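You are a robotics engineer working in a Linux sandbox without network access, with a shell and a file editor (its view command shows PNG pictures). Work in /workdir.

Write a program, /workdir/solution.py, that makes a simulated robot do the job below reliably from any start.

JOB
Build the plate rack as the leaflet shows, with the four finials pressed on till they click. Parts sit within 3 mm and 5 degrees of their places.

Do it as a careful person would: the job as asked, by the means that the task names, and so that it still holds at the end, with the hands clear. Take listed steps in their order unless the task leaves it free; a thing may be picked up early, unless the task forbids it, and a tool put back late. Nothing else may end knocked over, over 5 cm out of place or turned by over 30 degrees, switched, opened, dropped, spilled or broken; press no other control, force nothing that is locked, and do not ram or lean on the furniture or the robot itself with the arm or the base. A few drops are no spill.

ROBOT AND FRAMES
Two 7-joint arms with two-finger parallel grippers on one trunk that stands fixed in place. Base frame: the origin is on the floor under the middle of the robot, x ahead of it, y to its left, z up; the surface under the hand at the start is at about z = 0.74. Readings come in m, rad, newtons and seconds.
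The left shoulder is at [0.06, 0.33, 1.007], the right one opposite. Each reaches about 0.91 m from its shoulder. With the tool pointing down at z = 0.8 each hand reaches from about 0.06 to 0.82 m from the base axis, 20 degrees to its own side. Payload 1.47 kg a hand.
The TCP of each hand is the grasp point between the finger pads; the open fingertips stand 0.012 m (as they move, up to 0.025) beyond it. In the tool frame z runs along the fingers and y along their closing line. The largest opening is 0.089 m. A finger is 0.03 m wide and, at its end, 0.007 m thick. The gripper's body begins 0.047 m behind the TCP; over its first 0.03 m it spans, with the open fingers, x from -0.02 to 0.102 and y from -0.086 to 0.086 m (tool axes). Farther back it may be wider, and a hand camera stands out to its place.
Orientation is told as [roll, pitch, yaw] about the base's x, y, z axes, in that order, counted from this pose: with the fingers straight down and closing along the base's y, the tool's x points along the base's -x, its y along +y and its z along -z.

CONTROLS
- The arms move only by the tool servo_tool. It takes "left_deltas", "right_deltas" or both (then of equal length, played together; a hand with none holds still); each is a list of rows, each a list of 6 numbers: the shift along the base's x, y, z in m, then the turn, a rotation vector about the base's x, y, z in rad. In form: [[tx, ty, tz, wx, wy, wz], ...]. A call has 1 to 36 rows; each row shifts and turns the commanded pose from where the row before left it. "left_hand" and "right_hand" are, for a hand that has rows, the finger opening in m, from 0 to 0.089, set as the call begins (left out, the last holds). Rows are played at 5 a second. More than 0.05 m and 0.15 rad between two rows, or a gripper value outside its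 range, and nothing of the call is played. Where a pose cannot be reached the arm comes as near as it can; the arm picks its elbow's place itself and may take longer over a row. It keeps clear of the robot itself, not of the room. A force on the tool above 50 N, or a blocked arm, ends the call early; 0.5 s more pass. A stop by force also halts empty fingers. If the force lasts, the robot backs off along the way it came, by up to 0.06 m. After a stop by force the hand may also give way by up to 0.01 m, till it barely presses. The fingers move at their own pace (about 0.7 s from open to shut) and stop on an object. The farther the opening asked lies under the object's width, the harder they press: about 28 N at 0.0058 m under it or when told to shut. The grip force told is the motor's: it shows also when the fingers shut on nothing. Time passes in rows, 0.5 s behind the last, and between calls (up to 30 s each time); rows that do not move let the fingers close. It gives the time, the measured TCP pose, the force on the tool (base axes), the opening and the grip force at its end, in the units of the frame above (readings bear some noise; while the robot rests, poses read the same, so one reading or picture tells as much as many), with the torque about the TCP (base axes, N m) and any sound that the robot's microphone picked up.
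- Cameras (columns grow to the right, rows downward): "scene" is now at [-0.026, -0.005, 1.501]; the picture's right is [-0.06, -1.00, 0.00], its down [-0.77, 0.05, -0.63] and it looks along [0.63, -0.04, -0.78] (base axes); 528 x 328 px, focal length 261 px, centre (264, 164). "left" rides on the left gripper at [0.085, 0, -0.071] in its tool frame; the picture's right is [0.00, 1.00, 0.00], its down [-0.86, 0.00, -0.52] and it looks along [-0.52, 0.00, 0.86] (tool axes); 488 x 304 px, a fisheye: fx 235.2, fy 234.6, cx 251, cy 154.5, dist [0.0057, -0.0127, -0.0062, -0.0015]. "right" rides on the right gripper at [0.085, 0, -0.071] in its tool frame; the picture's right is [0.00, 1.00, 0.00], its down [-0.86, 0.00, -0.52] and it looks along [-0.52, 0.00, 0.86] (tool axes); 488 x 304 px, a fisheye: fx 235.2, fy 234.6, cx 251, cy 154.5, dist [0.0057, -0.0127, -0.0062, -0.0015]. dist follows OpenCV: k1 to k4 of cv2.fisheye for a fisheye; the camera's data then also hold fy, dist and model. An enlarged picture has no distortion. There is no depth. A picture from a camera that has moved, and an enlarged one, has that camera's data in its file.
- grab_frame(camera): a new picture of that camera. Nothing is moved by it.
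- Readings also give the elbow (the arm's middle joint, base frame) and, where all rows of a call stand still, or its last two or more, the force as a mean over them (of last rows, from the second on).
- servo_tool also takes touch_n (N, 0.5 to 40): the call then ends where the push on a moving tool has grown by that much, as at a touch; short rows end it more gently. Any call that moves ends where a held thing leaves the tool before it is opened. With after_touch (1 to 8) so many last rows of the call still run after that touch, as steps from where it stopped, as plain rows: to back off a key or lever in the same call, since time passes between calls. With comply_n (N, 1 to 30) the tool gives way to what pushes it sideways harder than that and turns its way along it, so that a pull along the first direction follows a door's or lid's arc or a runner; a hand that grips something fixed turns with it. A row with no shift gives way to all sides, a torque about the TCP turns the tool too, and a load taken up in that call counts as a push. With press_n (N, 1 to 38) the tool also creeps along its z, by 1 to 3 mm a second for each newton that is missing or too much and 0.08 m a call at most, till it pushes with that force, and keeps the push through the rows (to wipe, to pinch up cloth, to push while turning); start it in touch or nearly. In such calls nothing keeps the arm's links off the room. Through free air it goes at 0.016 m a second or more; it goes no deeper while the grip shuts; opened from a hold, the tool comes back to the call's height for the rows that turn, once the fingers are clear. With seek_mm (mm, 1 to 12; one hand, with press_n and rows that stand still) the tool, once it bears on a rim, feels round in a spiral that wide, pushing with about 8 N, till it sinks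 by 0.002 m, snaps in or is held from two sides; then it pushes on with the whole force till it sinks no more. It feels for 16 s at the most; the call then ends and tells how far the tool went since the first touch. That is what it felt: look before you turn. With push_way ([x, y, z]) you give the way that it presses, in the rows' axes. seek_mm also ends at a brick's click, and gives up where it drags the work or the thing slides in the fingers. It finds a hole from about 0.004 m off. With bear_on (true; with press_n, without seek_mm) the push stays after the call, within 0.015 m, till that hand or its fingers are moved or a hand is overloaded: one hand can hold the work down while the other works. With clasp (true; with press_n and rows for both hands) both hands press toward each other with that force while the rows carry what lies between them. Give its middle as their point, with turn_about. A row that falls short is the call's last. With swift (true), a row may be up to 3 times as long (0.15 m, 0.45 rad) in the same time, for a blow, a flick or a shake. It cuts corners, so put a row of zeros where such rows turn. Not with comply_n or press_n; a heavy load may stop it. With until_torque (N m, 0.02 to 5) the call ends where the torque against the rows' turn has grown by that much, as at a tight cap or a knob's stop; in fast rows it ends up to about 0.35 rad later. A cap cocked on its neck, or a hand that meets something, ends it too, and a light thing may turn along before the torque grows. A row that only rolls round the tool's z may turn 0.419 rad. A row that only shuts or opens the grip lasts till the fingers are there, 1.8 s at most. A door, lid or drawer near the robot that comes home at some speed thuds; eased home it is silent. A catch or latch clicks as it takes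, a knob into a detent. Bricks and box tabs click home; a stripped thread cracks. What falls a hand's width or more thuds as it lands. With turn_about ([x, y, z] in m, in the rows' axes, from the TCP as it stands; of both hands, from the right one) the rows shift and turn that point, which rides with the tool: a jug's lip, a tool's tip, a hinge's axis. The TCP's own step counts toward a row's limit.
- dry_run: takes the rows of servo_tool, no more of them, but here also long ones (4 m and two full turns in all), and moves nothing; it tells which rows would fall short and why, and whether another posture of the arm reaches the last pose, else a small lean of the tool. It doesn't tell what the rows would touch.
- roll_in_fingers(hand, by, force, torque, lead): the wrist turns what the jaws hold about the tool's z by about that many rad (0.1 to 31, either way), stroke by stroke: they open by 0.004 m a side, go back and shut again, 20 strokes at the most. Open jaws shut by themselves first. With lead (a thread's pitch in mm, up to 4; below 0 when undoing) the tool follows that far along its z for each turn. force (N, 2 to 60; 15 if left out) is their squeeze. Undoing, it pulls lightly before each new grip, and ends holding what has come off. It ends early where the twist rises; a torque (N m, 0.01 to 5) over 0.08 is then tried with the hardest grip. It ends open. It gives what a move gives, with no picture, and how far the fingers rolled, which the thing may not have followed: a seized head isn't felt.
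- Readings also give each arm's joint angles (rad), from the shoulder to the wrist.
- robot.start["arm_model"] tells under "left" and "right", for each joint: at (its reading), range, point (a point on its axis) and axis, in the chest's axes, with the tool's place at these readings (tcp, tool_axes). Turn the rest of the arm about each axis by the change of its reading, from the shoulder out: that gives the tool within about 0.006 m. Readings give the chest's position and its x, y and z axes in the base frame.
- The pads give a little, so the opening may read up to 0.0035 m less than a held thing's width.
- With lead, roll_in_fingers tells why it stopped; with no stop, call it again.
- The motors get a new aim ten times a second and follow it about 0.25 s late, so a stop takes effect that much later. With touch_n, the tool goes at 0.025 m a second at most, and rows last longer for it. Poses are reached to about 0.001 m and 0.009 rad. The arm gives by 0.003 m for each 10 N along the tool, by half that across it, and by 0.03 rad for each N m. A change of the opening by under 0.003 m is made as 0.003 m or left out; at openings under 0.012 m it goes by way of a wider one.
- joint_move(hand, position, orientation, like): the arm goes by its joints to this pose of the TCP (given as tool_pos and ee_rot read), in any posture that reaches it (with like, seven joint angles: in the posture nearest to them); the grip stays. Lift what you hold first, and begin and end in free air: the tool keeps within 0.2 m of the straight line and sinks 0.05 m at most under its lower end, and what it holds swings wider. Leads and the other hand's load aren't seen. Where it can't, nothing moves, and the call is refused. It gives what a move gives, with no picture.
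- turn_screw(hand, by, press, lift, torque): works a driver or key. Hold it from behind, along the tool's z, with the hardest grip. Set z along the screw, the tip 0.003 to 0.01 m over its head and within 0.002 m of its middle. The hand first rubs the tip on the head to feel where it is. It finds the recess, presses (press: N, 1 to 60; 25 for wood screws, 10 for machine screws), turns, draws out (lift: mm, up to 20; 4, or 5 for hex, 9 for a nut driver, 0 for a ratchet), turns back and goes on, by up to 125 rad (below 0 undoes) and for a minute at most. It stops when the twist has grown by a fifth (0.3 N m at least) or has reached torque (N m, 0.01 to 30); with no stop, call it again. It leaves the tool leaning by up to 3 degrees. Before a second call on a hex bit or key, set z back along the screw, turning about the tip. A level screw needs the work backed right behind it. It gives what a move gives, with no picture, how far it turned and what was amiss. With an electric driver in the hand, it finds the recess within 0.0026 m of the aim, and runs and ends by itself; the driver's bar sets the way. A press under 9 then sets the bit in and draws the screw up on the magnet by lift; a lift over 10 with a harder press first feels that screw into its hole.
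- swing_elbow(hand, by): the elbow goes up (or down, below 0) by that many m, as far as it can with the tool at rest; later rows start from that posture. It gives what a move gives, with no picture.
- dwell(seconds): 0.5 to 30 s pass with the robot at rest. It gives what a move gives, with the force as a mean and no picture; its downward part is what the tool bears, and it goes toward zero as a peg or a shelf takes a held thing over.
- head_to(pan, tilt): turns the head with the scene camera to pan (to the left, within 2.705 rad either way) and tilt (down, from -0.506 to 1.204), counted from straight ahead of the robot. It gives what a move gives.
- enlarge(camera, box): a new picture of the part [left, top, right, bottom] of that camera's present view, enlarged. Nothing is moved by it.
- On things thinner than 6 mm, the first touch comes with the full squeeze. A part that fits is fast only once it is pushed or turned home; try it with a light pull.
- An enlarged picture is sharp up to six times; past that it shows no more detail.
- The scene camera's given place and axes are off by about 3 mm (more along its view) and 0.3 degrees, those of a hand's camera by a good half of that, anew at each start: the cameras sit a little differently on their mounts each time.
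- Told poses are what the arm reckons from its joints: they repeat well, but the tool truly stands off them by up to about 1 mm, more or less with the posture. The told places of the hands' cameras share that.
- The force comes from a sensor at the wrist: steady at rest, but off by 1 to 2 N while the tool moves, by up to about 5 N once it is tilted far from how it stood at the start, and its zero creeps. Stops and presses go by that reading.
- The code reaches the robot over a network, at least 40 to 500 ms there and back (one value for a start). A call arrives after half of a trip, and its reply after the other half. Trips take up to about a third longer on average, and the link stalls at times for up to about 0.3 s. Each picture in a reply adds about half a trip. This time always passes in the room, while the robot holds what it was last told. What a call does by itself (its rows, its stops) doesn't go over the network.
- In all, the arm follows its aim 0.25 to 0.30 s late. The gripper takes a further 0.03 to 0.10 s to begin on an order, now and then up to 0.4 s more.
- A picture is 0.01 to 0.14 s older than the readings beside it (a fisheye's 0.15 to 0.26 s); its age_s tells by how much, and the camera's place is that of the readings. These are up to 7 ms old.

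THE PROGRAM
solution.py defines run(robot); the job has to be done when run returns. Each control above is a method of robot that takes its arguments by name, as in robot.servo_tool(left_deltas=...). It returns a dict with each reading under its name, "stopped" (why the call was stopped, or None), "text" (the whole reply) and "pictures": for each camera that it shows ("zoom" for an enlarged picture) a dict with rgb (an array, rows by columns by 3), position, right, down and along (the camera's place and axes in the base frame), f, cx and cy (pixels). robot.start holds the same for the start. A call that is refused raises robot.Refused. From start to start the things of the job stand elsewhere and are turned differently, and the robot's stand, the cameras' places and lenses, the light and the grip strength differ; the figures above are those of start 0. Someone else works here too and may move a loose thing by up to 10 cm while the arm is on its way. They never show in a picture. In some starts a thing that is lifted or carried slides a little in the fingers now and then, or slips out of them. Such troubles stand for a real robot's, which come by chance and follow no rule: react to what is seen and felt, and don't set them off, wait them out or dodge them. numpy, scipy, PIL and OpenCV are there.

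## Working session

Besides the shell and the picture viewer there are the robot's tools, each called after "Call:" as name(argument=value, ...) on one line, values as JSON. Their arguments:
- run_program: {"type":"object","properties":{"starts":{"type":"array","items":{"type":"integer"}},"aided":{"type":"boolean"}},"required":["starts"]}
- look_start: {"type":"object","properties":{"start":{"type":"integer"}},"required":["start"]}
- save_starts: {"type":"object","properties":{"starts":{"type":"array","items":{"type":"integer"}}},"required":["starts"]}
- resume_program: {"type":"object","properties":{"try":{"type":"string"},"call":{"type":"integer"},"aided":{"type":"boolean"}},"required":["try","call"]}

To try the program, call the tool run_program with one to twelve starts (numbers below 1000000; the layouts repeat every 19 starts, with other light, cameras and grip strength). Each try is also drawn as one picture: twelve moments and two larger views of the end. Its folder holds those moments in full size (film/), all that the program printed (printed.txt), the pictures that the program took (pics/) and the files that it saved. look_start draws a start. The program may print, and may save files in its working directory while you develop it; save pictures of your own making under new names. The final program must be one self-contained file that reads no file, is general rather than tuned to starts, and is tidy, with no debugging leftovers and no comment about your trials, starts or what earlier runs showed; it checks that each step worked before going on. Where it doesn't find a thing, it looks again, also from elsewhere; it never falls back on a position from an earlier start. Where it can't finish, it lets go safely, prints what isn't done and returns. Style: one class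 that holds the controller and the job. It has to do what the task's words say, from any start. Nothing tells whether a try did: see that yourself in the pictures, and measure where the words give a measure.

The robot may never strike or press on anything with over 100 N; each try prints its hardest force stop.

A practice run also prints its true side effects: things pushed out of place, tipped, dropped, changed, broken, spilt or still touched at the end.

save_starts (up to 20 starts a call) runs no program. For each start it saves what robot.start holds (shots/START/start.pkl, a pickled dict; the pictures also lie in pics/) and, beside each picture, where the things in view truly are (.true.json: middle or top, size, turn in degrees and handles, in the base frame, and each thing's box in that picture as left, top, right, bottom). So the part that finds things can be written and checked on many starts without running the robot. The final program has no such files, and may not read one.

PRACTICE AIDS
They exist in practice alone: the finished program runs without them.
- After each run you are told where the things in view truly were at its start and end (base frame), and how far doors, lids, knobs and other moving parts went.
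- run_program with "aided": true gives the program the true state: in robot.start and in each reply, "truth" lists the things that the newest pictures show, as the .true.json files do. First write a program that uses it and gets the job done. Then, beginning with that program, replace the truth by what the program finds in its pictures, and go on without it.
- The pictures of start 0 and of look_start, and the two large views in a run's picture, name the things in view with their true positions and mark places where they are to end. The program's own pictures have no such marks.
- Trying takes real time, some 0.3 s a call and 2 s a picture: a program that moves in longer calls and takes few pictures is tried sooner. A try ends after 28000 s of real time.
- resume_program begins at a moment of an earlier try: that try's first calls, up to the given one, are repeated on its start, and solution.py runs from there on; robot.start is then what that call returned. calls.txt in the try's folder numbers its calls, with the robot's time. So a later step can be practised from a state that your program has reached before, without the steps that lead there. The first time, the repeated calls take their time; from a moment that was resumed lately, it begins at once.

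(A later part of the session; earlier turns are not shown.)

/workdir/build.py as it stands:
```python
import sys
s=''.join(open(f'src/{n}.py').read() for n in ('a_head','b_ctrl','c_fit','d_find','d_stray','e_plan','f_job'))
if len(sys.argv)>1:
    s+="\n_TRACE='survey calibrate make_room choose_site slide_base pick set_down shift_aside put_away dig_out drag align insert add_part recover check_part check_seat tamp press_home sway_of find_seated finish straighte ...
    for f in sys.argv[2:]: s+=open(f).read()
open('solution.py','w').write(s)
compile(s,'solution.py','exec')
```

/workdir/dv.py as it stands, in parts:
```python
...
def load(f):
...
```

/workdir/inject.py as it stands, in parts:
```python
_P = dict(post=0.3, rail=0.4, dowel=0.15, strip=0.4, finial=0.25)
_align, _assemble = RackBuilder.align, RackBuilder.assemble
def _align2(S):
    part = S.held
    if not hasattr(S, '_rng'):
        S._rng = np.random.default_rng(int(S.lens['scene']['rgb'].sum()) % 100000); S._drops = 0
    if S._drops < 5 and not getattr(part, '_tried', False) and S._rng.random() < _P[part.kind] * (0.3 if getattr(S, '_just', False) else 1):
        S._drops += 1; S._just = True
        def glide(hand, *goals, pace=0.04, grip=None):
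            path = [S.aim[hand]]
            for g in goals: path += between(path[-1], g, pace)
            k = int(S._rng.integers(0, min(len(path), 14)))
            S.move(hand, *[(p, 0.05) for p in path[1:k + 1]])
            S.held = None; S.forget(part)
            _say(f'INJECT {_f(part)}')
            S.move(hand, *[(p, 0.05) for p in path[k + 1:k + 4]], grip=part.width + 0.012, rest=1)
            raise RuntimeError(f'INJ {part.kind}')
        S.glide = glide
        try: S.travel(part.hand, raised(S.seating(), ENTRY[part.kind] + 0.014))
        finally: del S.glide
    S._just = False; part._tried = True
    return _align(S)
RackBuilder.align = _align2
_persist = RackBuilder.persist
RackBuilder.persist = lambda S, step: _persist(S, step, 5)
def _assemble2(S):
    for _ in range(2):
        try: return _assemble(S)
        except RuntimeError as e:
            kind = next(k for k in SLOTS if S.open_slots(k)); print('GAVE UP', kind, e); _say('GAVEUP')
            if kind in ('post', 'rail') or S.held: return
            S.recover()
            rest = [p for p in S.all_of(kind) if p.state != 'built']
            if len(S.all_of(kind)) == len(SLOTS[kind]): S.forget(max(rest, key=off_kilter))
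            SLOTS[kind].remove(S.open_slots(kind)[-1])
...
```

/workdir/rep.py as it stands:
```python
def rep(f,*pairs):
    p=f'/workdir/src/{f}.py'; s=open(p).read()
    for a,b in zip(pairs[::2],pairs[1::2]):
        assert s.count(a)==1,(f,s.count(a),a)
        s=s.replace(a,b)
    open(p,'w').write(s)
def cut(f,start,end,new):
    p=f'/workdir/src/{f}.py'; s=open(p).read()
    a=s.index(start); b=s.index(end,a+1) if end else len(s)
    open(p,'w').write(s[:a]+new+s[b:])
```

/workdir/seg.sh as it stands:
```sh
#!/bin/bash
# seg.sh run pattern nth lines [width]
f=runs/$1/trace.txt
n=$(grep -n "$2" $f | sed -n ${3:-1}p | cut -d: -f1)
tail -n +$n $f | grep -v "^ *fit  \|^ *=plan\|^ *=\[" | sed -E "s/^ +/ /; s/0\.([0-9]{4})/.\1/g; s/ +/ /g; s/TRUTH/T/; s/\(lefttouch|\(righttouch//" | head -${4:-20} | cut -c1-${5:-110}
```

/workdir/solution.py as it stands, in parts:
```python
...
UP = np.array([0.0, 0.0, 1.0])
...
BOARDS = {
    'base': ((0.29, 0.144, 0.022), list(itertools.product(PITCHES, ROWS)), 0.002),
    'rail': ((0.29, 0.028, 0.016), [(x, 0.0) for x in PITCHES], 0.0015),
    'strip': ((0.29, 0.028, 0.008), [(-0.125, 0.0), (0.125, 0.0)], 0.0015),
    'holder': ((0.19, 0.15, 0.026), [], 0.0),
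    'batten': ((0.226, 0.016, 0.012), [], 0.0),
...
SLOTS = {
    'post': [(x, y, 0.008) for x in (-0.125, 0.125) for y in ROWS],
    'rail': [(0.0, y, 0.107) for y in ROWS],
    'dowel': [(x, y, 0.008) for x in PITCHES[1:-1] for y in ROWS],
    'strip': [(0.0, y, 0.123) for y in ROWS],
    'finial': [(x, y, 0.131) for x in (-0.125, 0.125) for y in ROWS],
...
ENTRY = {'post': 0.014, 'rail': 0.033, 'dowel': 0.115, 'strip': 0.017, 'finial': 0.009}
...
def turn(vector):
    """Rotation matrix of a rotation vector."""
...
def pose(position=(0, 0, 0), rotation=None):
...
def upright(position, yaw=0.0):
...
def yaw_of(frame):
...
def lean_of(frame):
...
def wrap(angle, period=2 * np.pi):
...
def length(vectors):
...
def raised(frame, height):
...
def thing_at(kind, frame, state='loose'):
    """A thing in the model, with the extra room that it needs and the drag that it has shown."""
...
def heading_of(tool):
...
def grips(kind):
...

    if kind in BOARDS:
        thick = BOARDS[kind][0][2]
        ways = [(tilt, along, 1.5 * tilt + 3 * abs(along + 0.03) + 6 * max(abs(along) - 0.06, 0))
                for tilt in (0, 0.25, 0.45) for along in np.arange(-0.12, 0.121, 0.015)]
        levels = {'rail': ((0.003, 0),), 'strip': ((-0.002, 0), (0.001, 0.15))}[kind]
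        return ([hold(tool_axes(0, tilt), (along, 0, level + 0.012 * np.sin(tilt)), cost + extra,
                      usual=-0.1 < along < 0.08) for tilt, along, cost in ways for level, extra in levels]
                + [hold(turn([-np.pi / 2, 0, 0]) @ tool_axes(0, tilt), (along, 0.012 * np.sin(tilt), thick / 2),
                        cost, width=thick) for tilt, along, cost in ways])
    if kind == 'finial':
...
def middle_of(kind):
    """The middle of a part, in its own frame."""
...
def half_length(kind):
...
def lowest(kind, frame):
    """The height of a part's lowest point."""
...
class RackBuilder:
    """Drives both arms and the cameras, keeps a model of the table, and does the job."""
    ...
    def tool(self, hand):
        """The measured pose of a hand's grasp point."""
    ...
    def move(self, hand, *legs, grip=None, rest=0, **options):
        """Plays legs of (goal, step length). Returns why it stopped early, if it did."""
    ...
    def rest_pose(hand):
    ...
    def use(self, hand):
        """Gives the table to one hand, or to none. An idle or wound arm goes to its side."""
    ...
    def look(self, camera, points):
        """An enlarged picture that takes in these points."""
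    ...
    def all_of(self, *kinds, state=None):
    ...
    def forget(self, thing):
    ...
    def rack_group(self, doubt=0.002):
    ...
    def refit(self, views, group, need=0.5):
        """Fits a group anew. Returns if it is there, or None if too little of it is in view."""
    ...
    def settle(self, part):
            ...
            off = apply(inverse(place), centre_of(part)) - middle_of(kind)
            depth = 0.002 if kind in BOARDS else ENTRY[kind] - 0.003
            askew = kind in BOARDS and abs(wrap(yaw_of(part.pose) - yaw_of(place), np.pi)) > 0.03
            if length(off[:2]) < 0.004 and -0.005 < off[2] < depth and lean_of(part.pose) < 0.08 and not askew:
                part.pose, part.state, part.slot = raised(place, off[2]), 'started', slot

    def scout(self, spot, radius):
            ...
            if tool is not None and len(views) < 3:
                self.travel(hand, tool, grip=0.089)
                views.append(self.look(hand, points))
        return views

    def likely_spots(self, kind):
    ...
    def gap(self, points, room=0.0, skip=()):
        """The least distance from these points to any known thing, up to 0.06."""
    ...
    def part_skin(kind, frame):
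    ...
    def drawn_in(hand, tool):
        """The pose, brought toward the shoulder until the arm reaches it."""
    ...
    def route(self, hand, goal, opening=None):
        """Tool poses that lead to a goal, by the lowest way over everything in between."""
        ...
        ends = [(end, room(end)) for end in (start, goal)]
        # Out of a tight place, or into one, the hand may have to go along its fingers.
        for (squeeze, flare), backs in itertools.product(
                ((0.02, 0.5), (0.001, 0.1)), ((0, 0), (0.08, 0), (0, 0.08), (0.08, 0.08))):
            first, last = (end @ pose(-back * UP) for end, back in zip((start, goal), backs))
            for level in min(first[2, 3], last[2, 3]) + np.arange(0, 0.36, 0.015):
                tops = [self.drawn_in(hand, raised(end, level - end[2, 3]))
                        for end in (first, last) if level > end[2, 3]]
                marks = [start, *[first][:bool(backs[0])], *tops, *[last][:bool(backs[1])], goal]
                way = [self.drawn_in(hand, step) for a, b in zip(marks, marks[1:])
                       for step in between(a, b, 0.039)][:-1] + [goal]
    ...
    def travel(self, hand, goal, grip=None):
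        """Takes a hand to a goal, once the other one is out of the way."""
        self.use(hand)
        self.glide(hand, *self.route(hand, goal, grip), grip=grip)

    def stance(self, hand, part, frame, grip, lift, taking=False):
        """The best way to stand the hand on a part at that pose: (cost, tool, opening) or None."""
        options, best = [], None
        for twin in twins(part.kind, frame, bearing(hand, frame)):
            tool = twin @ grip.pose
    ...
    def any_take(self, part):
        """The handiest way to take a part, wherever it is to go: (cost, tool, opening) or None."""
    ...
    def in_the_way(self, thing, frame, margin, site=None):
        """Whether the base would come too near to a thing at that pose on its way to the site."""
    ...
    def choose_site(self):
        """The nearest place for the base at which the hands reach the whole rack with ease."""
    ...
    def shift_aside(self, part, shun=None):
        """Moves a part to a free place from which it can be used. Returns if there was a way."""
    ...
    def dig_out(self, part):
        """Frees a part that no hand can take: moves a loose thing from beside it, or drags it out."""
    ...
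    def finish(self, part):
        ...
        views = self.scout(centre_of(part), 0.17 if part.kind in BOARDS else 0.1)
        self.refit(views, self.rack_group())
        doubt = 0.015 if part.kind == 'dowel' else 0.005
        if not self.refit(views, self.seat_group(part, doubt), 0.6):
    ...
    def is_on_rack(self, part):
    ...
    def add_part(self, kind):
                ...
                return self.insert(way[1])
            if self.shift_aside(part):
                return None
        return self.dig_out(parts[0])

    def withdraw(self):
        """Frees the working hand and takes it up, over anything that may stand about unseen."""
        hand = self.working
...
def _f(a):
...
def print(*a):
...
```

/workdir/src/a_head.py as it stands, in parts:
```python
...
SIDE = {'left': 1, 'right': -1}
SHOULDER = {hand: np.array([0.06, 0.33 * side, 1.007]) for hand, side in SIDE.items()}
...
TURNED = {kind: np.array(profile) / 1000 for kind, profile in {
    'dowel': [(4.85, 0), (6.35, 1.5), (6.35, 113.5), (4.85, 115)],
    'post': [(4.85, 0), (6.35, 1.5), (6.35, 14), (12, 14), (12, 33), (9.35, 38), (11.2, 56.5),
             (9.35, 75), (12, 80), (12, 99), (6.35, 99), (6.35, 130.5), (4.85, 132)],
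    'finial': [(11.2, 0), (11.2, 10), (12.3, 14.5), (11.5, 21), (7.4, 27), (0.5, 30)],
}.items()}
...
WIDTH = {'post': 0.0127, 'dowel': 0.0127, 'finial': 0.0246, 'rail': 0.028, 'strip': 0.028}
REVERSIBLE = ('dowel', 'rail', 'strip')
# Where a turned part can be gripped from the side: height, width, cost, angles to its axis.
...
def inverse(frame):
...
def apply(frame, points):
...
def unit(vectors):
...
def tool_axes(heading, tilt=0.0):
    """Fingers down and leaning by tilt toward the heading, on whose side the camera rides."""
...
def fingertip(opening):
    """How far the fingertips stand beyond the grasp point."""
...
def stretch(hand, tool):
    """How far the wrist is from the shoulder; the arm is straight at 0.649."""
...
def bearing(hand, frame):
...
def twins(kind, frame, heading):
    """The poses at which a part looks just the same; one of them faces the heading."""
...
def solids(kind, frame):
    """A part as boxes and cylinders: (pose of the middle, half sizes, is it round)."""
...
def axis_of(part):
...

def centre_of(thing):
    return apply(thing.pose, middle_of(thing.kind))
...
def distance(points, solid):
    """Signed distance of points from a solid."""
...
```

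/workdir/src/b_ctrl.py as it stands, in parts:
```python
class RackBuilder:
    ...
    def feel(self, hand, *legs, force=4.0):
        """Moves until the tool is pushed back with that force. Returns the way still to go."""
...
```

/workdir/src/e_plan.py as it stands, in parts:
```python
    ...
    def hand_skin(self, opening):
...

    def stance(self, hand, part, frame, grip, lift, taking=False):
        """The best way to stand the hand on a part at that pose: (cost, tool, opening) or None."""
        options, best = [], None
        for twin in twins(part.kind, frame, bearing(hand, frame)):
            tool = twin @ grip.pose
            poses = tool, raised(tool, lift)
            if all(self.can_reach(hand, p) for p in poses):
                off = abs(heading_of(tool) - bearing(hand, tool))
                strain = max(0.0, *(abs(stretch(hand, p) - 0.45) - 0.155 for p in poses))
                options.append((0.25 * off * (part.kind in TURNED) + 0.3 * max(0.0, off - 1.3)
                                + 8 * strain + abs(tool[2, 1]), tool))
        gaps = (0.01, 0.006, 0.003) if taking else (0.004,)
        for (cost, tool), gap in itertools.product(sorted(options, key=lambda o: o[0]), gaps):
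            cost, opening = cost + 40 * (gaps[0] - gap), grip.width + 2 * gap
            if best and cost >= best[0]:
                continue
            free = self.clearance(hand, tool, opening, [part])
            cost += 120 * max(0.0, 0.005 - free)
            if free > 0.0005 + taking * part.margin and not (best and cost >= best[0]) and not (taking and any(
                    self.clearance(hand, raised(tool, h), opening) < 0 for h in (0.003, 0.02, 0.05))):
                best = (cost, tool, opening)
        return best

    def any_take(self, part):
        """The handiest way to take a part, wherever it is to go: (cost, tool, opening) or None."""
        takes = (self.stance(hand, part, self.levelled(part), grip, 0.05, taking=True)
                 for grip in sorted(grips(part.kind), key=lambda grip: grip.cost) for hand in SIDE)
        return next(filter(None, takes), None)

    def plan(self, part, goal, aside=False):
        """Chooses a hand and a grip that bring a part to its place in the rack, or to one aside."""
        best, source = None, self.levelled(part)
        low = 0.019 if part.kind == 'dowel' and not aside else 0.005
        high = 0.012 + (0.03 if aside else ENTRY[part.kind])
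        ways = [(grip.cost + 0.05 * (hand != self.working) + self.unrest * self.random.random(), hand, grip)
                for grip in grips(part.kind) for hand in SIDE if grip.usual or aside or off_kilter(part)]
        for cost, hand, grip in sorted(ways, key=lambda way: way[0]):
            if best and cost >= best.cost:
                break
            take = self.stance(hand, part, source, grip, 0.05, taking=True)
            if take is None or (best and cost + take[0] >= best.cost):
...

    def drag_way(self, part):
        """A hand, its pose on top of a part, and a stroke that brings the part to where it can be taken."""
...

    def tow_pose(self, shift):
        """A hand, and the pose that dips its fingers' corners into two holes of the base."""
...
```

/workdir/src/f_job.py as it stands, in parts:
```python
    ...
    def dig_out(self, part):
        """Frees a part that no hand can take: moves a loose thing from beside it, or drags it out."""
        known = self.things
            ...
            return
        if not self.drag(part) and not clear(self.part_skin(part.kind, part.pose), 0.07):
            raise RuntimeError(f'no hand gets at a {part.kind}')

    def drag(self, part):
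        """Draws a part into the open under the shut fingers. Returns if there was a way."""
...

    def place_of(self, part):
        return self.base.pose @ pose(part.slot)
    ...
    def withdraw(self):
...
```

```bash
cd /workdir; grep -c "^ *drag " runs/0*/trace.txt | grep -v ":0"; ./seg.sh 024_start92 "^ *drag " 1 32 150; grep "  things" runs/024_start92/trace.txt | tail -1 | cut -c1-400
```

```text
runs/019_start1/trace.txt:1
runs/019_start4/trace.txt:4
runs/019_start9/trace.txt:1
runs/021_start38/trace.txt:6
runs/024_start92/trace.txt:15
runs/024_start94/trace.txt:5
runs/024_start97/trace.txt:5
 drag finial@[.5063 .2934 .7534 h170.8 t-85.4] t=1611
 #993 r n26 [.2512 -.5596 1.0496 h-28.7 t0.0] F[0.3 0.5 0.2] o.0338 j[-1.0, -0.6, 0.1, 2.4, 0.1] 
 #994 l n26 [.5217 .2838 .8089 h-112.5 t34.6] F[ 1. 0.7 -1.3] o0.0 j[2.0, -0.9, -1.9, 2.0, -0.4] 
 #995 l n3 [.5203 .2846 .8111 h-112.5 t34.4] F[ 1.2 0.6 -1. ] o0.0 j[2.0, -0.9, -1.9, 2.0, -0.4] 
 #996 l n12 T5.0 [.5210 .2839 .7888 h-112.6 t34.4] F[ 0.7 -0.1 1.7] o0.0 j[2.0, -1.0, -2.0, 2.0, -0.4] 
 #997 l n29 T12.0 [.3899 .3369 .7883 h-112.5 t34.3] F[ 1.3 0.9 -1. ] o0.0 j[1.5, -0.8, -1.8, 2.4, -0.4] 
 #998 l n8 [.3906 .3368 .8482 h-112.5 t34.3] F[ 1. 0.6 -1.1] o0.0 j[1.3, -0.8, -1.6, 2.4, -0.3] 
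 =True
add_part finial t=1649
 hunt finial t=1649
 scout [0.377 0.347 0.76 ] .2000 t=1649
 #999 l n26 [.2485 .5595 1.0502 h28.5 t0.0] F[ 0.4 0.6 -0.8] o0.0 j[-0.3, -0.7, -0.4, 2.3, -0.3] 
 #1001 r n24 [.2846 .1448 1.0513 h64.8 t63.0] F[0.1 0.3 0.3] o.0889 j[-0.4, -1.5, 1.2, 2.5, 2.1] 
 #1002 r n3 [.2831 .1431 1.0512 h64.9 t63.2] F[0.2 0.6 0.4] o.0889 j[-0.4, -1.5, 1.2, 2.5, 2.1] 
 #1004 r n24 [.2501 -.5610 1.0497 h-28.3 t-0.2] F[0.5 0.3 0.2] o.0889 j[-1.0, -0.6, 0.1, 2.4, 0.0] 
 #1005 l n10 [.4624 .3506 1.0233 h3.2 t5.6] F[ 0.5 0.6 -0.6] o.0889 j[0.1, -0.3, -0.1, 2.2, -0.0] 
 #1006 l n3 [.4642 .3519 1.0240 h2.7 t5.6] F[ 0.6 0.3 -0.5] o.0889 j[0.1, -0.3, -0.1, 2.2, -0.0] 
 =(ns,ns,ns)
 find_stray (ns,ns,ns) finial [0.377 0.347 0.76 ] .2500 .5500 t=1671
 fit ov199 finial q0.65 n90 d[ 1.8 -0.3 -3.2 -15.5 -34.6 0.1]
 fit ov200 finial q0.82 n78 d[ -2.1 1.3 1.4 335.6 9.1 -1.4]
 fit ov201 finial q0.54 n82 d[ 2.3 -2.3 -1.7 -31.9 -2. -0.1]
 fit ov202 finial q0.45 n79 d[ -0.2 2.4 -2.8 128.8 -12.2 0.5]
 fit ov203 finial q0.45 n66 d[ 1.8 -1. -2.8 -93.1 -74. -0.6]
 fit ov204 finial q0.54 n77 d[ -2.8 -0.6 -3. 39.3 -43.3 0.4]
 fit ov205 finial q0.62 n83 d[ 2.5 -2.1 3.2 -113.9 56.1 0.1]
 fit ov206 finial q0.68 n86 d[ -0.5 -1. 0.5 121.7 -460.5 -1. ]
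 fit ov207 finial q0.79 n65 d[ 2. 0.6 -0.1 -182.5 -155.5 0.6]
 =finial@[.5061 .3002 .7541 y179.2 l90.5]
 scout [.5203 .2952 0.754 ] .0550 t=1671
 #1008 l n10 [.2499 .5610 1.0502 h28.5 t0.1] F[ 0.7 0.6 -0.9] o.0889 j[-0.3, -0.7, -0.4, 2.3, -0.3] 
 #1010 r n25 [.5075 .2739 1.0311 h54.0 t28.8] F[0.5 0.5 0.2] o.0889 j[-1.7, -0.8, 2.1, 1.1, 0.9] 
    things base@[0.5511 0.1221 0.7400 y91.0 l0.0] holder@[0.6581 0.3987 0.7400 y-90.3 l0.0]
```

```bash
cd /workdir; for r in 021_start38 019_start4 019_start1 019_start9 024_start94; do echo == $r; grep -A1 "^ *drag " runs/$r/trace.txt | grep -v "^--" | sed -E "s/ +/ /g" | cut -c1-100 | head -4;  grep "  things" runs/$r/trace.txt | tail -1 | grep -o "base@[^]]*\|holder@[^]]*" | tr '\n' ' '; echo; done; cat runs/021_start38/printed.txt | head; ls data | head -80 | tr '\n' ' '
```

```text
== 021_start38
 drag dowel@[0.8564 -0.0361 0.7467 y55.1 l89.9] t=1949
 =False
 drag dowel@[0.8565 -0.0361 0.7467 y55.1 l89.9] t=1966
 =False
base@[0.6328 0.0121 0.7404 y90.1 l0.0 holder@[0.6558 0.2994 0.7404 y-90.1 l0.0 
== 019_start4
 drag post@[0.9229 0.4222 0.7516 y-5.2 l89.7] t=303
 =False
 drag post@[0.9248 0.4211 0.7516 y-5.6 l89.7] t=314
 =False
base@[0.5710 0.1099 0.7397 y85.7 l0.0 holder@[0.6559 0.4008 0.7397 y-90.0 l0.0 
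== 019_start1
 drag post@[0.7217 0.4771 0.7752 h169.7 t77.2] t=610
 #310 l n20 [0.7334 0.4746 0.8211 h-0.1 t17.2] F[ 0.2 0.2 -0.2] o0.0 
base@[0.5449 0.1316 0.7402 y93.1 l0.0 holder@[0.6539 0.4499 0.7402 y-90.0 l0.0 
== 019_start9
 drag rail@[0.7836 -0.1035 0.7494 y168.5 l2.4] t=381
 #187 r n10 [0.6550 -0.0777 0.8048 h-22.5 t0.0] F[-0.2 0. -0.4] o0.0 
base@[0.5592 0.1039 0.7390 y92.2 l0.0 holder@[0.7049 0.4009 0.7390 y-90.0 l0.0 
== 024_start94
 drag post@[0.8492 0.2658 0.7519 y157.7 l90.1] t=539
 =False
 drag post@[0.8492 0.2658 0.7519 y157.7 l90.1] t=549
 =False
base@[0.5269 0.1051 0.7398 y107.3 l0.0 holder@[0.6568 0.4006 0.7398 y-90.1 l0.0 
Trouble: the dowel in the hand and the rack cannot be made out.
Trouble: a dowel slipped out of the fingers.
Trouble: a dowel slipped out of the fingers.
Trouble: the dowel does not sit in its place.
Trouble: the dowel does not sit in its place.
Trouble: a dowel is not where it was seen.
Trouble: no hand gets at a dowel.
Trouble: no hand gets at a dowel.
Trouble: no hand gets at a dowel.
Trouble: no hand gets at a dowel.
s0 s1 s10 s11 s12 s13 s14 s15 s16 s17 s18 s2 s3 s4 s5 s6 s7 s8 s9 stray0.0.pkl stray0.1.pkl stray0.2.pkl stray0.3.pkl stray0.4.pkl stray0.5.pkl stray1.0.pkl stray1.1.pkl stray1.2.pkl stray1.3.pkl stray1.4.pkl stray1.5.pkl stray1.6.pkl stray10.0.pkl stray10.1.pkl stray10.2.pkl stray10.3.pkl stray10.4.pkl stray10.5.pkl stray10.6.pkl stray11.0.pkl stray11.1.pkl stray11.2.pkl stray11.3.pkl stray11.4.pkl stray11.5.pkl stray11.6.pkl stray13.1.pkl stray13.2.pkl stray13.3.pkl stray13.4.pkl stray16.0.pkl stray16.1.pkl stray16.2.pkl stray16.3.pkl stray16.4.pkl stray16.5.pkl stray2.0.pkl stray2.1.pkl stray2.2.pkl stray2.3.pkl stray2.5.pkl stray4.0.pkl stray4.1.pkl stray4.2.pkl stray4.3.pkl stray4.4.pkl stray4.6.pkl stray6.0.pkl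 stray6.1.pkl stray6.2.pkl stray6.4.pkl stray9.0.pkl stray9.1.pkl stray9.2.pkl stray9.3.pkl stray9.4.pkl stray9.5.pkl stray9.6.pkl w0.pkl w1.pkl 
```

```bash
cd /workdir; cat > ed10.py <<'EOF'
from rep import rep, cut
rep('d_stray',
"""            depth = 0.002 if kind in BOARDS else ENTRY[kind] - 0.003
            askew = kind in BOARDS and abs(wrap(yaw_of(part.pose) - yaw_of(place), np.pi)) > 0.03
            if length(off[:2]) < 0.004 and -0.005 < off[2] < depth and lean_of(part.pose) < 0.08 and not askew:
                part.pose, part.state, part.slot = raised(place, off[2]), 'started', slot
""",
"""            if kind in BOARDS:
                skew = abs(wrap(yaw_of(part.pose) - yaw_of(place), np.pi))
                is_in = length(off[:2]) < 0.004 and off[2] < 0.002 and skew < 0.03
            else:
                depth = ENTRY[kind] + (0.003 if kind == 'dowel' else -0.003)
                is_in = length(off[:2]) < 0.008 and off[2] < depth
            if is_in and off[2] > -0.005 and lean_of(part.pose) < 0.08:
                part.pose, part.state, part.slot = raised(place, off[2]), 'started', slot
""",
"""                self.travel(hand, tool, grip=0.089)
                views.append(self.look(hand, points))
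        return views
""",
"""                self.use(hand)
                self.move(hand, *[(step, 0.04) for step in self.route(hand, tool, 0.089)], grip=0.089, rest=3)
                self.aim[hand] = self.tool(hand)
                views.append(self.look(hand, points))
        self.refit(views, self.rack_group(), 0.6)
        return views
""")
rep('f_job', """        self.refit(views, self.rack_group())
        doubt = 0.015""", """        doubt = 0.015""")
rep('e_plan',
"""        # Out of a tight place, or into one, the hand may have to go along its fingers.
        for (squeeze, flare), backs in itertools.product(
                ((0.02, 0.5), (0.001, 0.1)), ((0, 0), (0.08, 0), (0, 0.08), (0.08, 0.08))):
            first, last = (end @ pose(-back * UP) for end, back in zip((start, goal), backs))
            for level in min(first[2, 3], last[2, 3]) + np.arange(0, 0.36, 0.015):
                tops = [self.drawn_in(hand, raised(end, level - end[2, 3]))
                        for end in (first, last) if level > end[2, 3]]
                marks = [start, *[first][:bool(backs[0])], *tops, *[last][:bool(backs[1])], goal]
""",
"""        # In a tight place the hand may have to go along its fingers, or draw its load out lengthwise.
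        back, ahead = pose(-0.08 * UP), turn(heading_of(start) * UP)[:, 0]
        exits = [[start], [start, start @ back]]
        exits += [[start, pose(way * ahead) @ start] for way in (-0.12, 0.12, -0.28, 0.28) if load]
        for (squeeze, flare), entry, out in itertools.product(
                ((0.02, 0.5), (0.001, 0.1)), ([goal], [goal @ back, goal]), exits):
            for level in min(out[-1][2, 3], entry[0][2, 3]) + np.arange(0, 0.36, 0.015):
                tops = [self.drawn_in(hand, raised(end, level - end[2, 3]))
                        for end in (out[-1], entry[0]) if level > end[2, 3]]
                marks = out + tops + entry
""")
rep('f_job', """            if self.shift_aside(part):
                return None
        return self.dig_out(parts[0])
""", """            if self.shift_aside(part):
                return None
            if self.is_on_rack(part):
                break
        return self.dig_out(parts[0])
""")
EOF
python3 ed10.py; python3 build.py dev
cat > world.py <<'EOF'
# world.py: offline planning world. S=world(layout, kind, n_built, base=(x,y,yawdeg))
import sys,os,pickle,time,numpy as np,importlib.util
from types import SimpleNamespace as NS
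os.makedirs('/tmp/mock',exist_ok=True); os.chdir('/tmp/mock')
spec=importlib.util.spec_from_file_location('sol','/workdir/solution.py'); L=importlib.util.module_from_spec(spec); spec.loader.exec_module(L)
L._PICKLE=False
class R:
    class Refused(Exception): pass
    def __init__(s,st): s.start=st
def world(k,kind,n,base=None):
    S=L.RackBuilder(R(pickle.load(open(f'/workdir/shots/{k}/start.pkl','rb'))))
    S.things,S.bare,S.table_edge,S.table_top=pickle.load(open(f'/workdir/data/w2_{k}.pkl','rb'))
    S.things=[NS(**{**vars(L.thing_at('post',0)),**vars(t)}) for t in S.things]; S.base=S.all_of('base')[0]
    for h in L.SIDE: S.aim[h]=S.rest_pose(h)
    S.base.pose=S.choose_site() if base is None else L.upright((*base[:2],0.74),np.radians(base[2])); S.site=S.base.pose
    S.things=[t for t in S.things if not(t.kind=='finial' and S.in_the_way(t,t.pose,0.018))]
    for kd,slots in L.SLOTS.items():
        slots=sorted(slots,key=lambda s:(s[1],s[0]))
        parts=sorted(S.all_of(kd),key=lambda p:p.pose[:2,3]@(1,0.2))
        m=n if kd==kind else len(slots)
        for p,s in zip(parts[:m],slots): p.pose,p.state,p.slot=S.base.pose@L.pose(s),'built',s
        if kd==kind:
            if len(parts)>m: S.forget(parts[m])
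            break
    return S
def lying(S,kind,x,y,yaw,z=None):
    f=L.pose((x,y,0),L.turn(np.radians(yaw)*L.UP)@(L.turn([0,np.pi/2,0]) if kind in L.TURNED else np.eye(3)))@L.pose(-L.middle_of(kind))
    p=L.thing_at(kind,L.raised(f,(z or S.table)-L.lowest(kind,f))); S.things.append(p); return p
EOF
cat > n1.py <<'EOF'
from world import *
for name,k,kind,n,base,foot,yaw,z in [('38',0,'dowel',7,(.6328,.0121,90),(.8564,-.0361),55,0),('4',4,'post',3,(.571,.11,86),(.923,.422),-5,0),('94',18,'post',3,(.527,.105,107),(.849,.266),157.7,0),('92',16,'finial',3,(.551,.122,91),(.506,.300),0,0),('97',2,'dowel',1,(.622,-.021,83),(.6008,-.0084),-21,.762)]:
    S=world(k,kind,n,base); c=np.array(foot)+L.half_length(kind)*np.array([np.cos(np.radians(yaw)),np.sin(np.radians(yaw))])
    p=lying(S,kind,*c,yaw,z); lf=S.all_of('leaflet')[0]
    t=time.time(); print(name,c.round(3),'leaflet',L._f(lf.pose),'gap',round(S.gap(S.part_skin(kind,p.pose),skip=[p]),4),'take',L._f(S.any_take(p)),round(time.time()-t,1))
EOF
python3 n1.py; grep -h "TRUTH dowel" runs/021_start38/trace.txt | tail -2;  grep -h "TRUTH post" runs/024_start94/trace.txt | grep "t[89]" | tail -1; grep -h "TRUTH post" runs/019_start4/trace.txt | grep "t[89]" | tail -1; grep -h "TRUTH dowel" runs/024_start97/trace.txt | grep "t[89]" | tail -3
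```

```text
38 [0.889 0.011] leaflet [0.9496 0.0410 0.7400 y-85.0 l31.5] gap 0.0169 take None 0.1
4 [0.989 0.416] leaflet [0.9249 0.0985 0.7400 y-91.0 l31.5] gap 0.06 take None 0.0
94 [0.788 0.291] leaflet [0.9147 0.1416 0.7400 y-85.0 l31.5] gap -0.0021 take (0.1165,[0.7417 0.3100 0.7657 h-22.3 t0.0],0.0327) 0.0
92 [0.521 0.3  ] leaflet [0.9311 0.1765 0.7400 y-85.0 l31.5] gap 0.0224 take None 0.1
97 [ 0.654 -0.029] leaflet [0.8058 0.0369 0.7400 y-85.0 l31.5] gap 0.0 take None 2.6
      TRUTH dowel [ 0.584 -0.011  0.812] y-129 t1 [0.755, 0.87]
      TRUTH dowel [ 0.584 -0.012  0.807] y-129 t0 [0.75, 0.865]
  TRUTH post [0.873 0.327 0.752] y-22 t90 [0.737, 0.767]
  TRUTH post [0.917 0.354 0.752] y175 t90 [0.736, 0.768]
    TRUTH dowel [0.618 0.044 0.768] y-21 t90 [0.761, 0.776]
        TRUTH dowel [0.621 0.043 0.768] y159 t90 [0.762, 0.775]
```

```bash
cd /workdir; cat > n1.py <<'EOF'
from world import *
CASES=[('38',0,'dowel',7,(.6328,.0121,90),(.9035,-.069),-35,0),('38b',0,'dowel',7,(.6328,.0121,90),(.809,-.003),145,0),('4',4,'post',3,(.571,.11,86),(.917,.354),-95,0),('94',18,'post',3,(.527,.105,107),(.873,.327),68,0),('92',16,'finial',3,(.551,.122,91),(.521,.300),0,0),('97',2,'dowel',1,(.622,-.021,83),(.62,.043),69,.762)]
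if __name__=='__main__':
  for name,k,kind,n,base,c,yaw,z in CASES:
    S=world(k,kind,n,base)
    p=lying(S,kind,*c,yaw,z); lf=S.all_of('leaflet')[0]
    t=time.time(); print(name,c,'leaflet',L._f(lf.pose),'gap',round(S.gap(S.part_skin(kind,p.pose),skip=[p]),4),'take',L._f(S.any_take(p)),round(time.time()-t,1),flush=True)
    t=time.time(); print('   drag',L._f(S.drag_way(p)),round(time.time()-t,1),flush=True)
EOF
python3 n1.py; python3 - <<'EOF'
import json,glob
for k in (0,2,18):
    d=json.load(open(glob.glob(f'/workdir/shots/{k}/pics/*scene.true.json')[0]))
    d=d if isinstance(d,list) else d.get('things',d)
    for t in d:
        if 'leaf' in t['name'] or 'stand' in t['name']: print(k,{a:b for a,b in t.items() if a!='box'})
EOF
```

```text
38 (0.9035, -0.069) leaflet [0.9496 0.0410 0.7400 y-85.0 l31.5] gap 0.0043 take None 0.1
   drag None 2.1
38b (0.809, -0.003) leaflet [0.9496 0.0410 0.7400 y-85.0 l31.5] gap 0.0112 take None 0.2
   drag None 3.5
4 (0.917, 0.354) leaflet [0.9249 0.0985 0.7400 y-91.0 l31.5] gap 0.0028 take None 0.0
   drag None 0.8
94 (0.873, 0.327) leaflet [0.9147 0.1416 0.7400 y-85.0 l31.5] gap -0.0008 take None 0.0
   drag None 0.7
92 (0.521, 0.3) leaflet [0.9311 0.1765 0.7400 y-85.0 l31.5] gap 0.0224 take None 0.1
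   drag (left,[0.5210 0.3013 0.7918 h-90.0 t34.4],[-0.14  0.    0.  ]) 0.6
97 (0.62, 0.043) leaflet [0.8058 0.0369 0.7400 y-85.0 l31.5] gap 0.0 take None 4.8
   drag None 74.4
```

View /workdir/runs/024_start94/film.png

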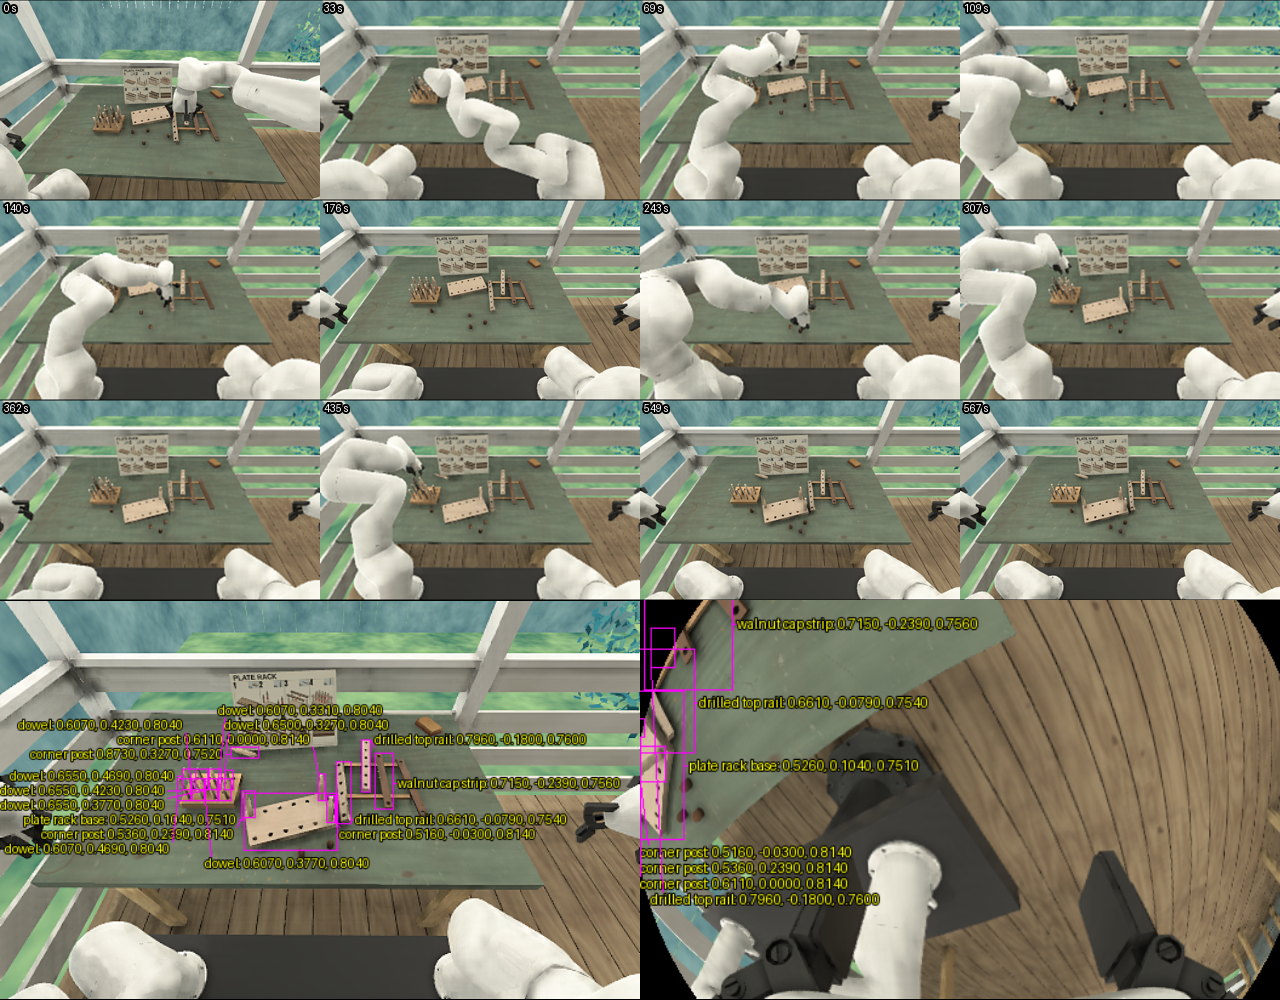

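```bash
cd /workdir; cat > ed11.py <<'EOF'
from rep import rep, cut
cut('e_plan', "    def stance(self", "    def any_take", '''    def stance(self, hand, part, frame, grip, lift, taking=False):
        """The best way to stand the hand on a part at that pose: (cost, tool, opening) or None."""
        options, best = [], None
        for twin in twins(part.kind, frame, bearing(hand, frame)):
            square = twin @ grip.pose
            for skew, tool in self.skews(part, square) if taking else [(0, square)]:
                poses = tool, raised(tool, lift)
                if all(self.can_reach(hand, p) for p in poses):
                    off = abs(heading_of(tool) - bearing(hand, tool))
                    strain = max(0.0, *(abs(stretch(hand, p) - 0.45) - 0.155 for p in poses))
                    cost = (0.25 * off * (part.kind in TURNED) + 0.3 * max(0.0, off - 1.3)
                            + 8 * strain + abs(tool[2, 1]) + 2 * skew)
                    options.append((cost, tool, (grip.width + 0.025 * np.sin(skew)) / np.cos(skew)))
        gaps = (0.01, 0.006, 0.003) if taking else (0.004,)
        for (cost, tool, width), gap in itertools.product(sorted(options, key=lambda o: o[0]), gaps):
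            cost, opening = cost + 40 * (gaps[0] - gap), width + 2 * gap
            if opening > 0.085 or (best and cost >= best[0]):
                continue
            free = self.clearance(hand, tool, opening, [part])
            # Wide open fingers reach farther as they close.
            if width > grip.width:
                free = min(free, self.clearance(hand, tool, grip.width + 0.006, [part]))
            cost += 120 * max(0.0, 0.005 - free)
            if free > 0.0005 + taking * part.margin and not (best and cost >= best[0]) and not (taking and any(
                    self.clearance(hand, raised(tool, h), opening) < 0 for h in (0.003, 0.02, 0.05))):
                best = (cost, tool, opening)
        return best

    def skews(self, part, tool):
        """A pose for taking a part, and for a lying peg also those from which the jaws swing it round."""
        yield 0, tool
        if part.kind in ('post', 'dowel') and abs(axis_of(part)[2]) < 0.1 and abs(tool[2, 1]) < 0.1:
            pads = apply(tool, fingertip(0) * UP)
            for skew in (-0.45, 0.45, -0.9, 0.9):
                swung = [pose(pads, turn(share * skew * UP)) @ pose(-pads) for share in (0.5, 1)]
                if tool[2, 2] < 0 and all(self.fits(part, step @ part.pose) for step in swung):
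                    yield abs(skew), swung[-1] @ tool

    def fits(self, part, frame):
        """Whether a part at that pose is on the table, and runs into nothing."""
        line = apply(frame, middle_of(part.kind)) + spine(part.kind, frame)
        return (line[:, 0].min() > self.table_edge + 0.02
                and self.gap(line, THINNEST[part.kind], [part]) > -0.003)

''')
cut('e_plan', "    def drag_way(self", "    def tow_pose", '''    def plight(self, part, stroke):
        """How far from the arms and how hemmed in the better end of a part is after a stroke."""
        ends = centre_of(part) + stroke + 0.8 * spine(part.kind, part.pose)[[0, -1]]
        return min(max(min(length((end - shoulder)[:2]) for shoulder in SHOULDER.values()) - 0.6, 0)
                   - sum(self.gap(end[None] + lift * UP, skip=[part]) for lift in (0, 0.08))
                   for end in ends)

    def touch_for(self, part, stroke):
        """Shut fingers behind a part or on it, for a stroke: (cost, hand, tool, how far to sink)."""
        body, way, line = solids(part.kind, part.pose), unit(stroke), spine(part.kind, part.pose)
        across = length(np.cross(way, axis_of(part)))
        floor = lowest(part.kind, part.pose) + 0.002
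        draws = self.random.random((600, 7))
        costs = draws[:, :4] @ (0.4, 0.5 * across, 0.4, 0.5) + 0.5 * across * (1 - across)
        for k in np.argsort(costs):
            tilt, along, aside, height, heading, spin, side = draws[k]
            axes = (tool_axes(2 * np.pi * heading, 0.3 * int(5 * tilt))
                    @ turn(np.pi / 2 * round(2 * spin - 1) * UP))
            tips = np.array([(x, y, fingertip(0)) for x in (-0.015, 0.015) for y in (-0.007, 0.007)]) @ axes.T
            tip = tips[tips[:, 2] < tips[:, 2].min() + 0.001].mean(0)
            # What would roll away under the fingers is only pushed from behind.
            on_top = height > 0.7 and (part.kind in BOARDS or (part.kind != 'finial' and across < 0.4))
            spot = centre_of(part) + along * line[-(side < 0.5) * 1]
            spot += (not on_top) * 0.012 * aside * np.cross(UP, way) * (-1) ** k
            tool = pose(np.r_[spot[:2], floor] - tip, axes)
            hands = [hand for hand in SIDE if self.can_reach(hand, pose(stroke) @ tool)]
            for step in range(60 * bool(hands)):
                points = apply(tool, self.hand_skin(0.0)[0])
                if min(distance(points, solid).min() for solid in body) > 0.003 - 0.003 * on_top:
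                    break
                tool = pose(0.002 * UP if on_top else -0.004 * way) @ tool
            path = [raised(tool, 0.012)] + [pose(share * stroke) @ tool for share in np.linspace(0, 1, 6)]
            for hand in hands:
                if step and all(self.can_reach(hand, p) and self.clearance(hand, p, 0.0, [part]) > 0.001
                                for p in path):
                    return costs[k], hand, tool, 0.007 * on_top
        return None

    def nudge_way(self, part):
        """The best way to push a part toward the open: (hand, tool, how far to sink, stroke) or None."""
        was, axis, ways = part.pose, axis_of(part), []
        angles = np.arctan2(axis[1], axis[0]) + np.arange(16) * np.pi / 8
        strokes = [reach * turn(angle * UP)[:, 0] for reach in (0.03, 0.06, 0.12) for angle in angles]
        costs = [self.plight(part, stroke) + 0.15 * length(stroke) + 0.015 * self.random.random()
                 for stroke in strokes]
        for k in np.argsort(costs):
            if len(ways) < 8 and all(self.fits(part, pose(share * strokes[k]) @ was)
                                     for share in np.linspace(0.1, 1, 10)):
                touch = self.touch_for(part, strokes[k])
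                if touch:
                    part.pose = pose(strokes[k]) @ was
                    stuck, part.pose = self.any_take(part) is None, was
                    ways.append((costs[k] + 0.05 * touch[0] + 0.1 * stuck, *touch[1:], strokes[k]))
        return min(ways, key=lambda way: way[0])[1:] if ways else None

''')
rep('a_head', '''def centre_of(thing):''', '''def spine(kind, frame):
    """Points along a part's length, from its middle."""
    return np.linspace(-1, 1, 15)[:, None] * half_length(kind) * frame[:3, 0 if kind in BOARDS else 2]


def centre_of(thing):''',
"REVERSIBLE =", "THINNEST = {'post': 0.008, 'dowel': 0.00635, 'finial': 0.01, 'rail': 0.008, 'strip': 0.004}\nREVERSIBLE =")
cut('f_job', "    def drag(self", "    def place_of", '''    def nudge(self, part):
        """Pushes a part toward the open with the shut fingers. Returns if there was a way."""
        way = self.nudge_way(part)
        if way:
            hand, tool, sink, stroke = way
            self.travel(hand, raised(tool, 0.012), grip=0.0)
            self.feel(hand, (raised(tool, -sink), 0.002), force=5.0)
            left = self.feel(hand, (pose(stroke) @ self.aim[hand], 0.005), force=7.0)
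            self.move(hand, (pose(0.006 * (UP - unit(stroke))) @ self.aim[hand], 0.003))
            part.pose = pose(stroke - left * unit(stroke)) @ part.pose
            self.withdraw()
            self.forget(part)
        return way is not None

''')
rep('f_job', """        if not self.drag(part) and not clear(self.part_skin(part.kind, part.pose), 0.07):""",
"""        if not self.nudge(part) and not clear(self.part_skin(part.kind, part.pose), 0.07):""",
"or drags it out", "or pushes it out")
s=open('build.py').read().replace('dig_out drag','dig_out nudge nudge_way'); open('build.py','w').write(s)
EOF
python3 ed11.py; python3 build.py dev; sed -i 's/drag_way/nudge_way/' n1.py; python3 n1.py
```

```text
38 (0.9035, -0.069) leaflet [0.9496 0.0410 0.7400 y-85.0 l31.5] gap 0.0043 take None 0.8Traceback (most recent call last):
  File "/workdir/n1.py", line 8, in <module>
    t=time.time(); print('   drag',L._f(S.nudge_way(p)),round(time.time()-t,1),flush=True)
                                        ~~~~~~~~~~~^^^
  File "/workdir/solution.py", line 2355, in new
    try: r = old(self, *a, **k)
             ~~~^^^^^^^^^^^^^^^
  File "/workdir/solution.py", line 1654, in nudge_way
    touch = self.touch_for(part, strokes[k])
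  File "/workdir/solution.py", line 1628, in touch_for
    spot = centre_of(part) + along * line[-(side < 0.5) * 1]
                                          ^^^^^^^^^^^^^
TypeError: The numpy boolean negative, the `-` operator, is not supported, use the `~` operator or the logical_not function instead.
```

```bash
cd /workdir; cat > ed12.py <<'EOF'
from rep import rep, cut
cut('e_plan', "    def touch_for(self", "    def nudge_way", '''    def touch_for(self, part, stroke):
        """Shut fingers behind a part or on it, for a stroke: (cost, hand, tool, how far to sink)."""
        way, floor = unit(stroke), lowest(part.kind, part.pose) + 0.002
        across = length(np.cross(way, axis_of(part)))
        # What would roll away under the fingers is only pushed from behind.
        steady = part.kind in BOARDS or (part.kind != 'finial' and across < 0.4)
        choices = (np.arange(5) * 0.3, np.linspace(-1, 1, 9), np.linspace(-0.012, 0.012, 5), (0, steady),
                   np.arange(24) * np.pi / 12, (0, 0, -np.pi / 2, np.pi / 2))
        draws = np.stack([self.random.choice(values, 500) for values in choices], 1)
        costs = abs(draws) @ (0.3, 0.5 * across, 30, 0.5, 0, 0.1) + 2 * across * (1 - across)
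        for k in np.argsort(costs):
            tilt, along, aside, on_top, heading, spin = draws[k]
            axes = tool_axes(heading, tilt) @ turn(spin * UP)
            tips = np.array([(x, y, fingertip(0)) for x in (-0.015, 0.015) for y in (-0.007, 0.007)]) @ axes.T
            spot = centre_of(part) + along * half_length(part.kind) * axis_of(part)
            spot += aside * (1 - on_top) * np.cross(UP, way)
            tool = pose((*spot[:2], floor) - tips[tips[:, 2] < tips[:, 2].min() + 0.001].mean(0), axes)
            hands = [hand for hand in SIDE if self.can_reach(hand, pose(stroke) @ tool)]
            if not hands or self.overlap(part, tool) < 0.003:
                continue
            while self.overlap(part, tool) > 0.003 * (on_top - 1):
                tool = pose(0.0015 * UP if on_top else -0.004 * way) @ tool
            path = [raised(tool, 0.012)] + [pose(share * stroke) @ tool for share in np.linspace(0, 1, 6)]
            for hand in hands:
                if all(self.can_reach(hand, p) and self.clearance(hand, p, 0.0, [part]) > 0.001 for p in path):
                    return costs[k], hand, tool, 0.007 * on_top
        return None

    def overlap(self, part, tool):
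        """How deep the shut hand at that pose would be in a part."""
        points = apply(tool, self.hand_skin(0.0)[0])
        return -min(distance(points, solid).min() for solid in solids(part.kind, part.pose))

''')
EOF
python3 ed12.py; python3 build.py dev; python3 n1.py
```

```text
38 (0.9035, -0.069) leaflet [0.9496 0.0410 0.7400 y-85.0 l31.5] gap 0.0043 take None 0.8
   drag (right,[0.8478 -0.0509 0.7768 h60.0 t68.8],0.0070,[-0.0293  0.0065  0.    ]) 5.7
38b (0.809, -0.003) leaflet [0.9496 0.0410 0.7400 y-85.0 l31.5] gap 0.0112 take None 2.1
   drag None 11.7
4 (0.917, 0.354) leaflet [0.9249 0.0985 0.7400 y-91.0 l31.5] gap 0.0028 take None 0.3
   drag None 20.8
94 (0.873, 0.327) leaflet [0.9147 0.1416 0.7400 y-85.0 l31.5] gap -0.0008 take None 0.3
   drag (left,[0.8789 0.2661 0.7705 h0.0 t34.4],0.0000,[-0.12  -0.001  0.   ]) 11.2
92 (0.521, 0.3) leaflet [0.9311 0.1765 0.7400 y-85.0 l31.5] gap 0.0224 take None 0.1
   drag (left,[0.5521 0.3084 0.7689 h-60.0 t51.6],0.0000,[-0.12  0.    0.  ]) 22.9
97 (0.62, 0.043) leaflet [0.8058 0.0369 0.7400 y-85.0 l31.5] gap 0.0 take None 12.8
   drag (left,[0.6406 0.1114 0.7966 h-0.0 t0.0],0.0070,[0.043 0.112 0.   ]) 95.9
```

```bash
cd /workdir; python3 - <<'EOF'
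s=open('inject.py').read()
tail=s[s.index('_persist ='):]
head='''
_align, _assemble = RackBuilder.align, RackBuilder.assemble
def _align2(S):
    part = S.held
    if not hasattr(S, '_rng'):
        S._rng = r = np.random.default_rng(int(S.lens['scene']['rgb'].sum()) % 100000)
        a, b = r.permutation(7)[:2]
        S._todo = {('dowel', a): 'in', ('dowel', b): r.choice(['far', 'near', 'in']), ('finial', r.integers(4)): 'near'}
        if r.random() < 0.4: S._todo['post', 3] = r.choice(['far', 'near'])
    how = S._todo.pop((part.kind, len(S.all_of(part.kind, state='built'))), None)
    r = S._rng
    for _ in range(3000 * bool(how)):
        spot = {'in': (r.uniform(-.08, .08), r.uniform(-.015, .015), 0.03), 'far': (r.uniform(-.2, .3), r.uniform(-.28, -.13), 0.008),
                'near': (r.uniform(-.22, .22), r.uniform(-.14, .14), 0.008)}[how]
        a = r.uniform(0, 6.28)
        lean = 1.0 if part.kind == 'finial' else 0.2
        f = pose(apply(S.base.pose, spot), turn([lean * np.cos(a), lean * np.sin(a), 0]) @ turn(r.uniform(0, 6.28) * UP))
        f = raised(f, S.table + spot[2] - lowest(part.kind, f))
        tool = f @ inverse(part.grip)
        g = S.gap(S.part_skin(part.kind, f), skip=[part])
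        if 0.004 < g < (0.03 if how == 'near' else 1) and S.can_reach(part.hand, tool) and S.clearance(part.hand, tool, part.width + 0.014, [part]) > 0.003:
            S.use(part.hand)
            try: way = S.route(part.hand, tool)
            except RuntimeError: continue
            S.move(part.hand, *[(p, 0.03) for p in way], rest=2)
            S.held = None; S.forget(part)
            _say(f'INJECT {how} {_f(part)}')
            S.move(part.hand, grip=part.width + 0.014, rest=3)
            S.move(part.hand, (S.drawn_in(part.hand, raised(tool, 0.03)), 0.01))
            raise RuntimeError(f'INJ {how} {part.kind}')
    return _align(S)
RackBuilder.align = _align2
'''
open('inject3.py','w').write(head+tail.replace("step, 5)","step, 4)"))
EOF
grep -n "sorted(ROWS\|slot\[1\]" src/*.py | cut -c1-140; python3 build.py dev; python3 mock2.py 3 18 2>&1 | tail -3 | cut -c1-250; python3 build.py dev inject3.py
```

```text
src/e_plan.py:296:        for tilt, row in itertools.product((0.6, 0.5, 0.75), sorted(ROWS, reverse=True)):
src/f_job.py:491:        slots = sorted(self.open_slots(part.kind), key=lambda slot: (slot[1], slot[0]))
3 25 [0, 0, 0, 0, 0] cpu 46 route 9 max 0.8 366 2394 pl0.0 pl0.0 pl0.0 pl0.0 rr0.1 rr0.0 dr0.0 dr0.0 dr0.0 dl0.1 dl0.0 dl0.0 dl0.0 dl0.0 sr0.1 sr0.0 fl0.2 fl0.5 fr0.8 fl0.9
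18 25 [0, 0, 0, 0, 0] cpu 20 route 9 max 0.6 427 2721 f*l0.1 f*l0.0 f*l0.1 f*l0.0 pl0.1 pl0.0 pl0.0 pl0.2 rr0.3 r*r0.1 rr0.0 dl0.1 dl0.0 dl0.0 dl0.0 dl0.0 dl0.0 dl0.0 dl0.1 sr0.2 s*r0.0 sr0.0 fr0.1 fr0.1 fl0.2 fl0.2
```

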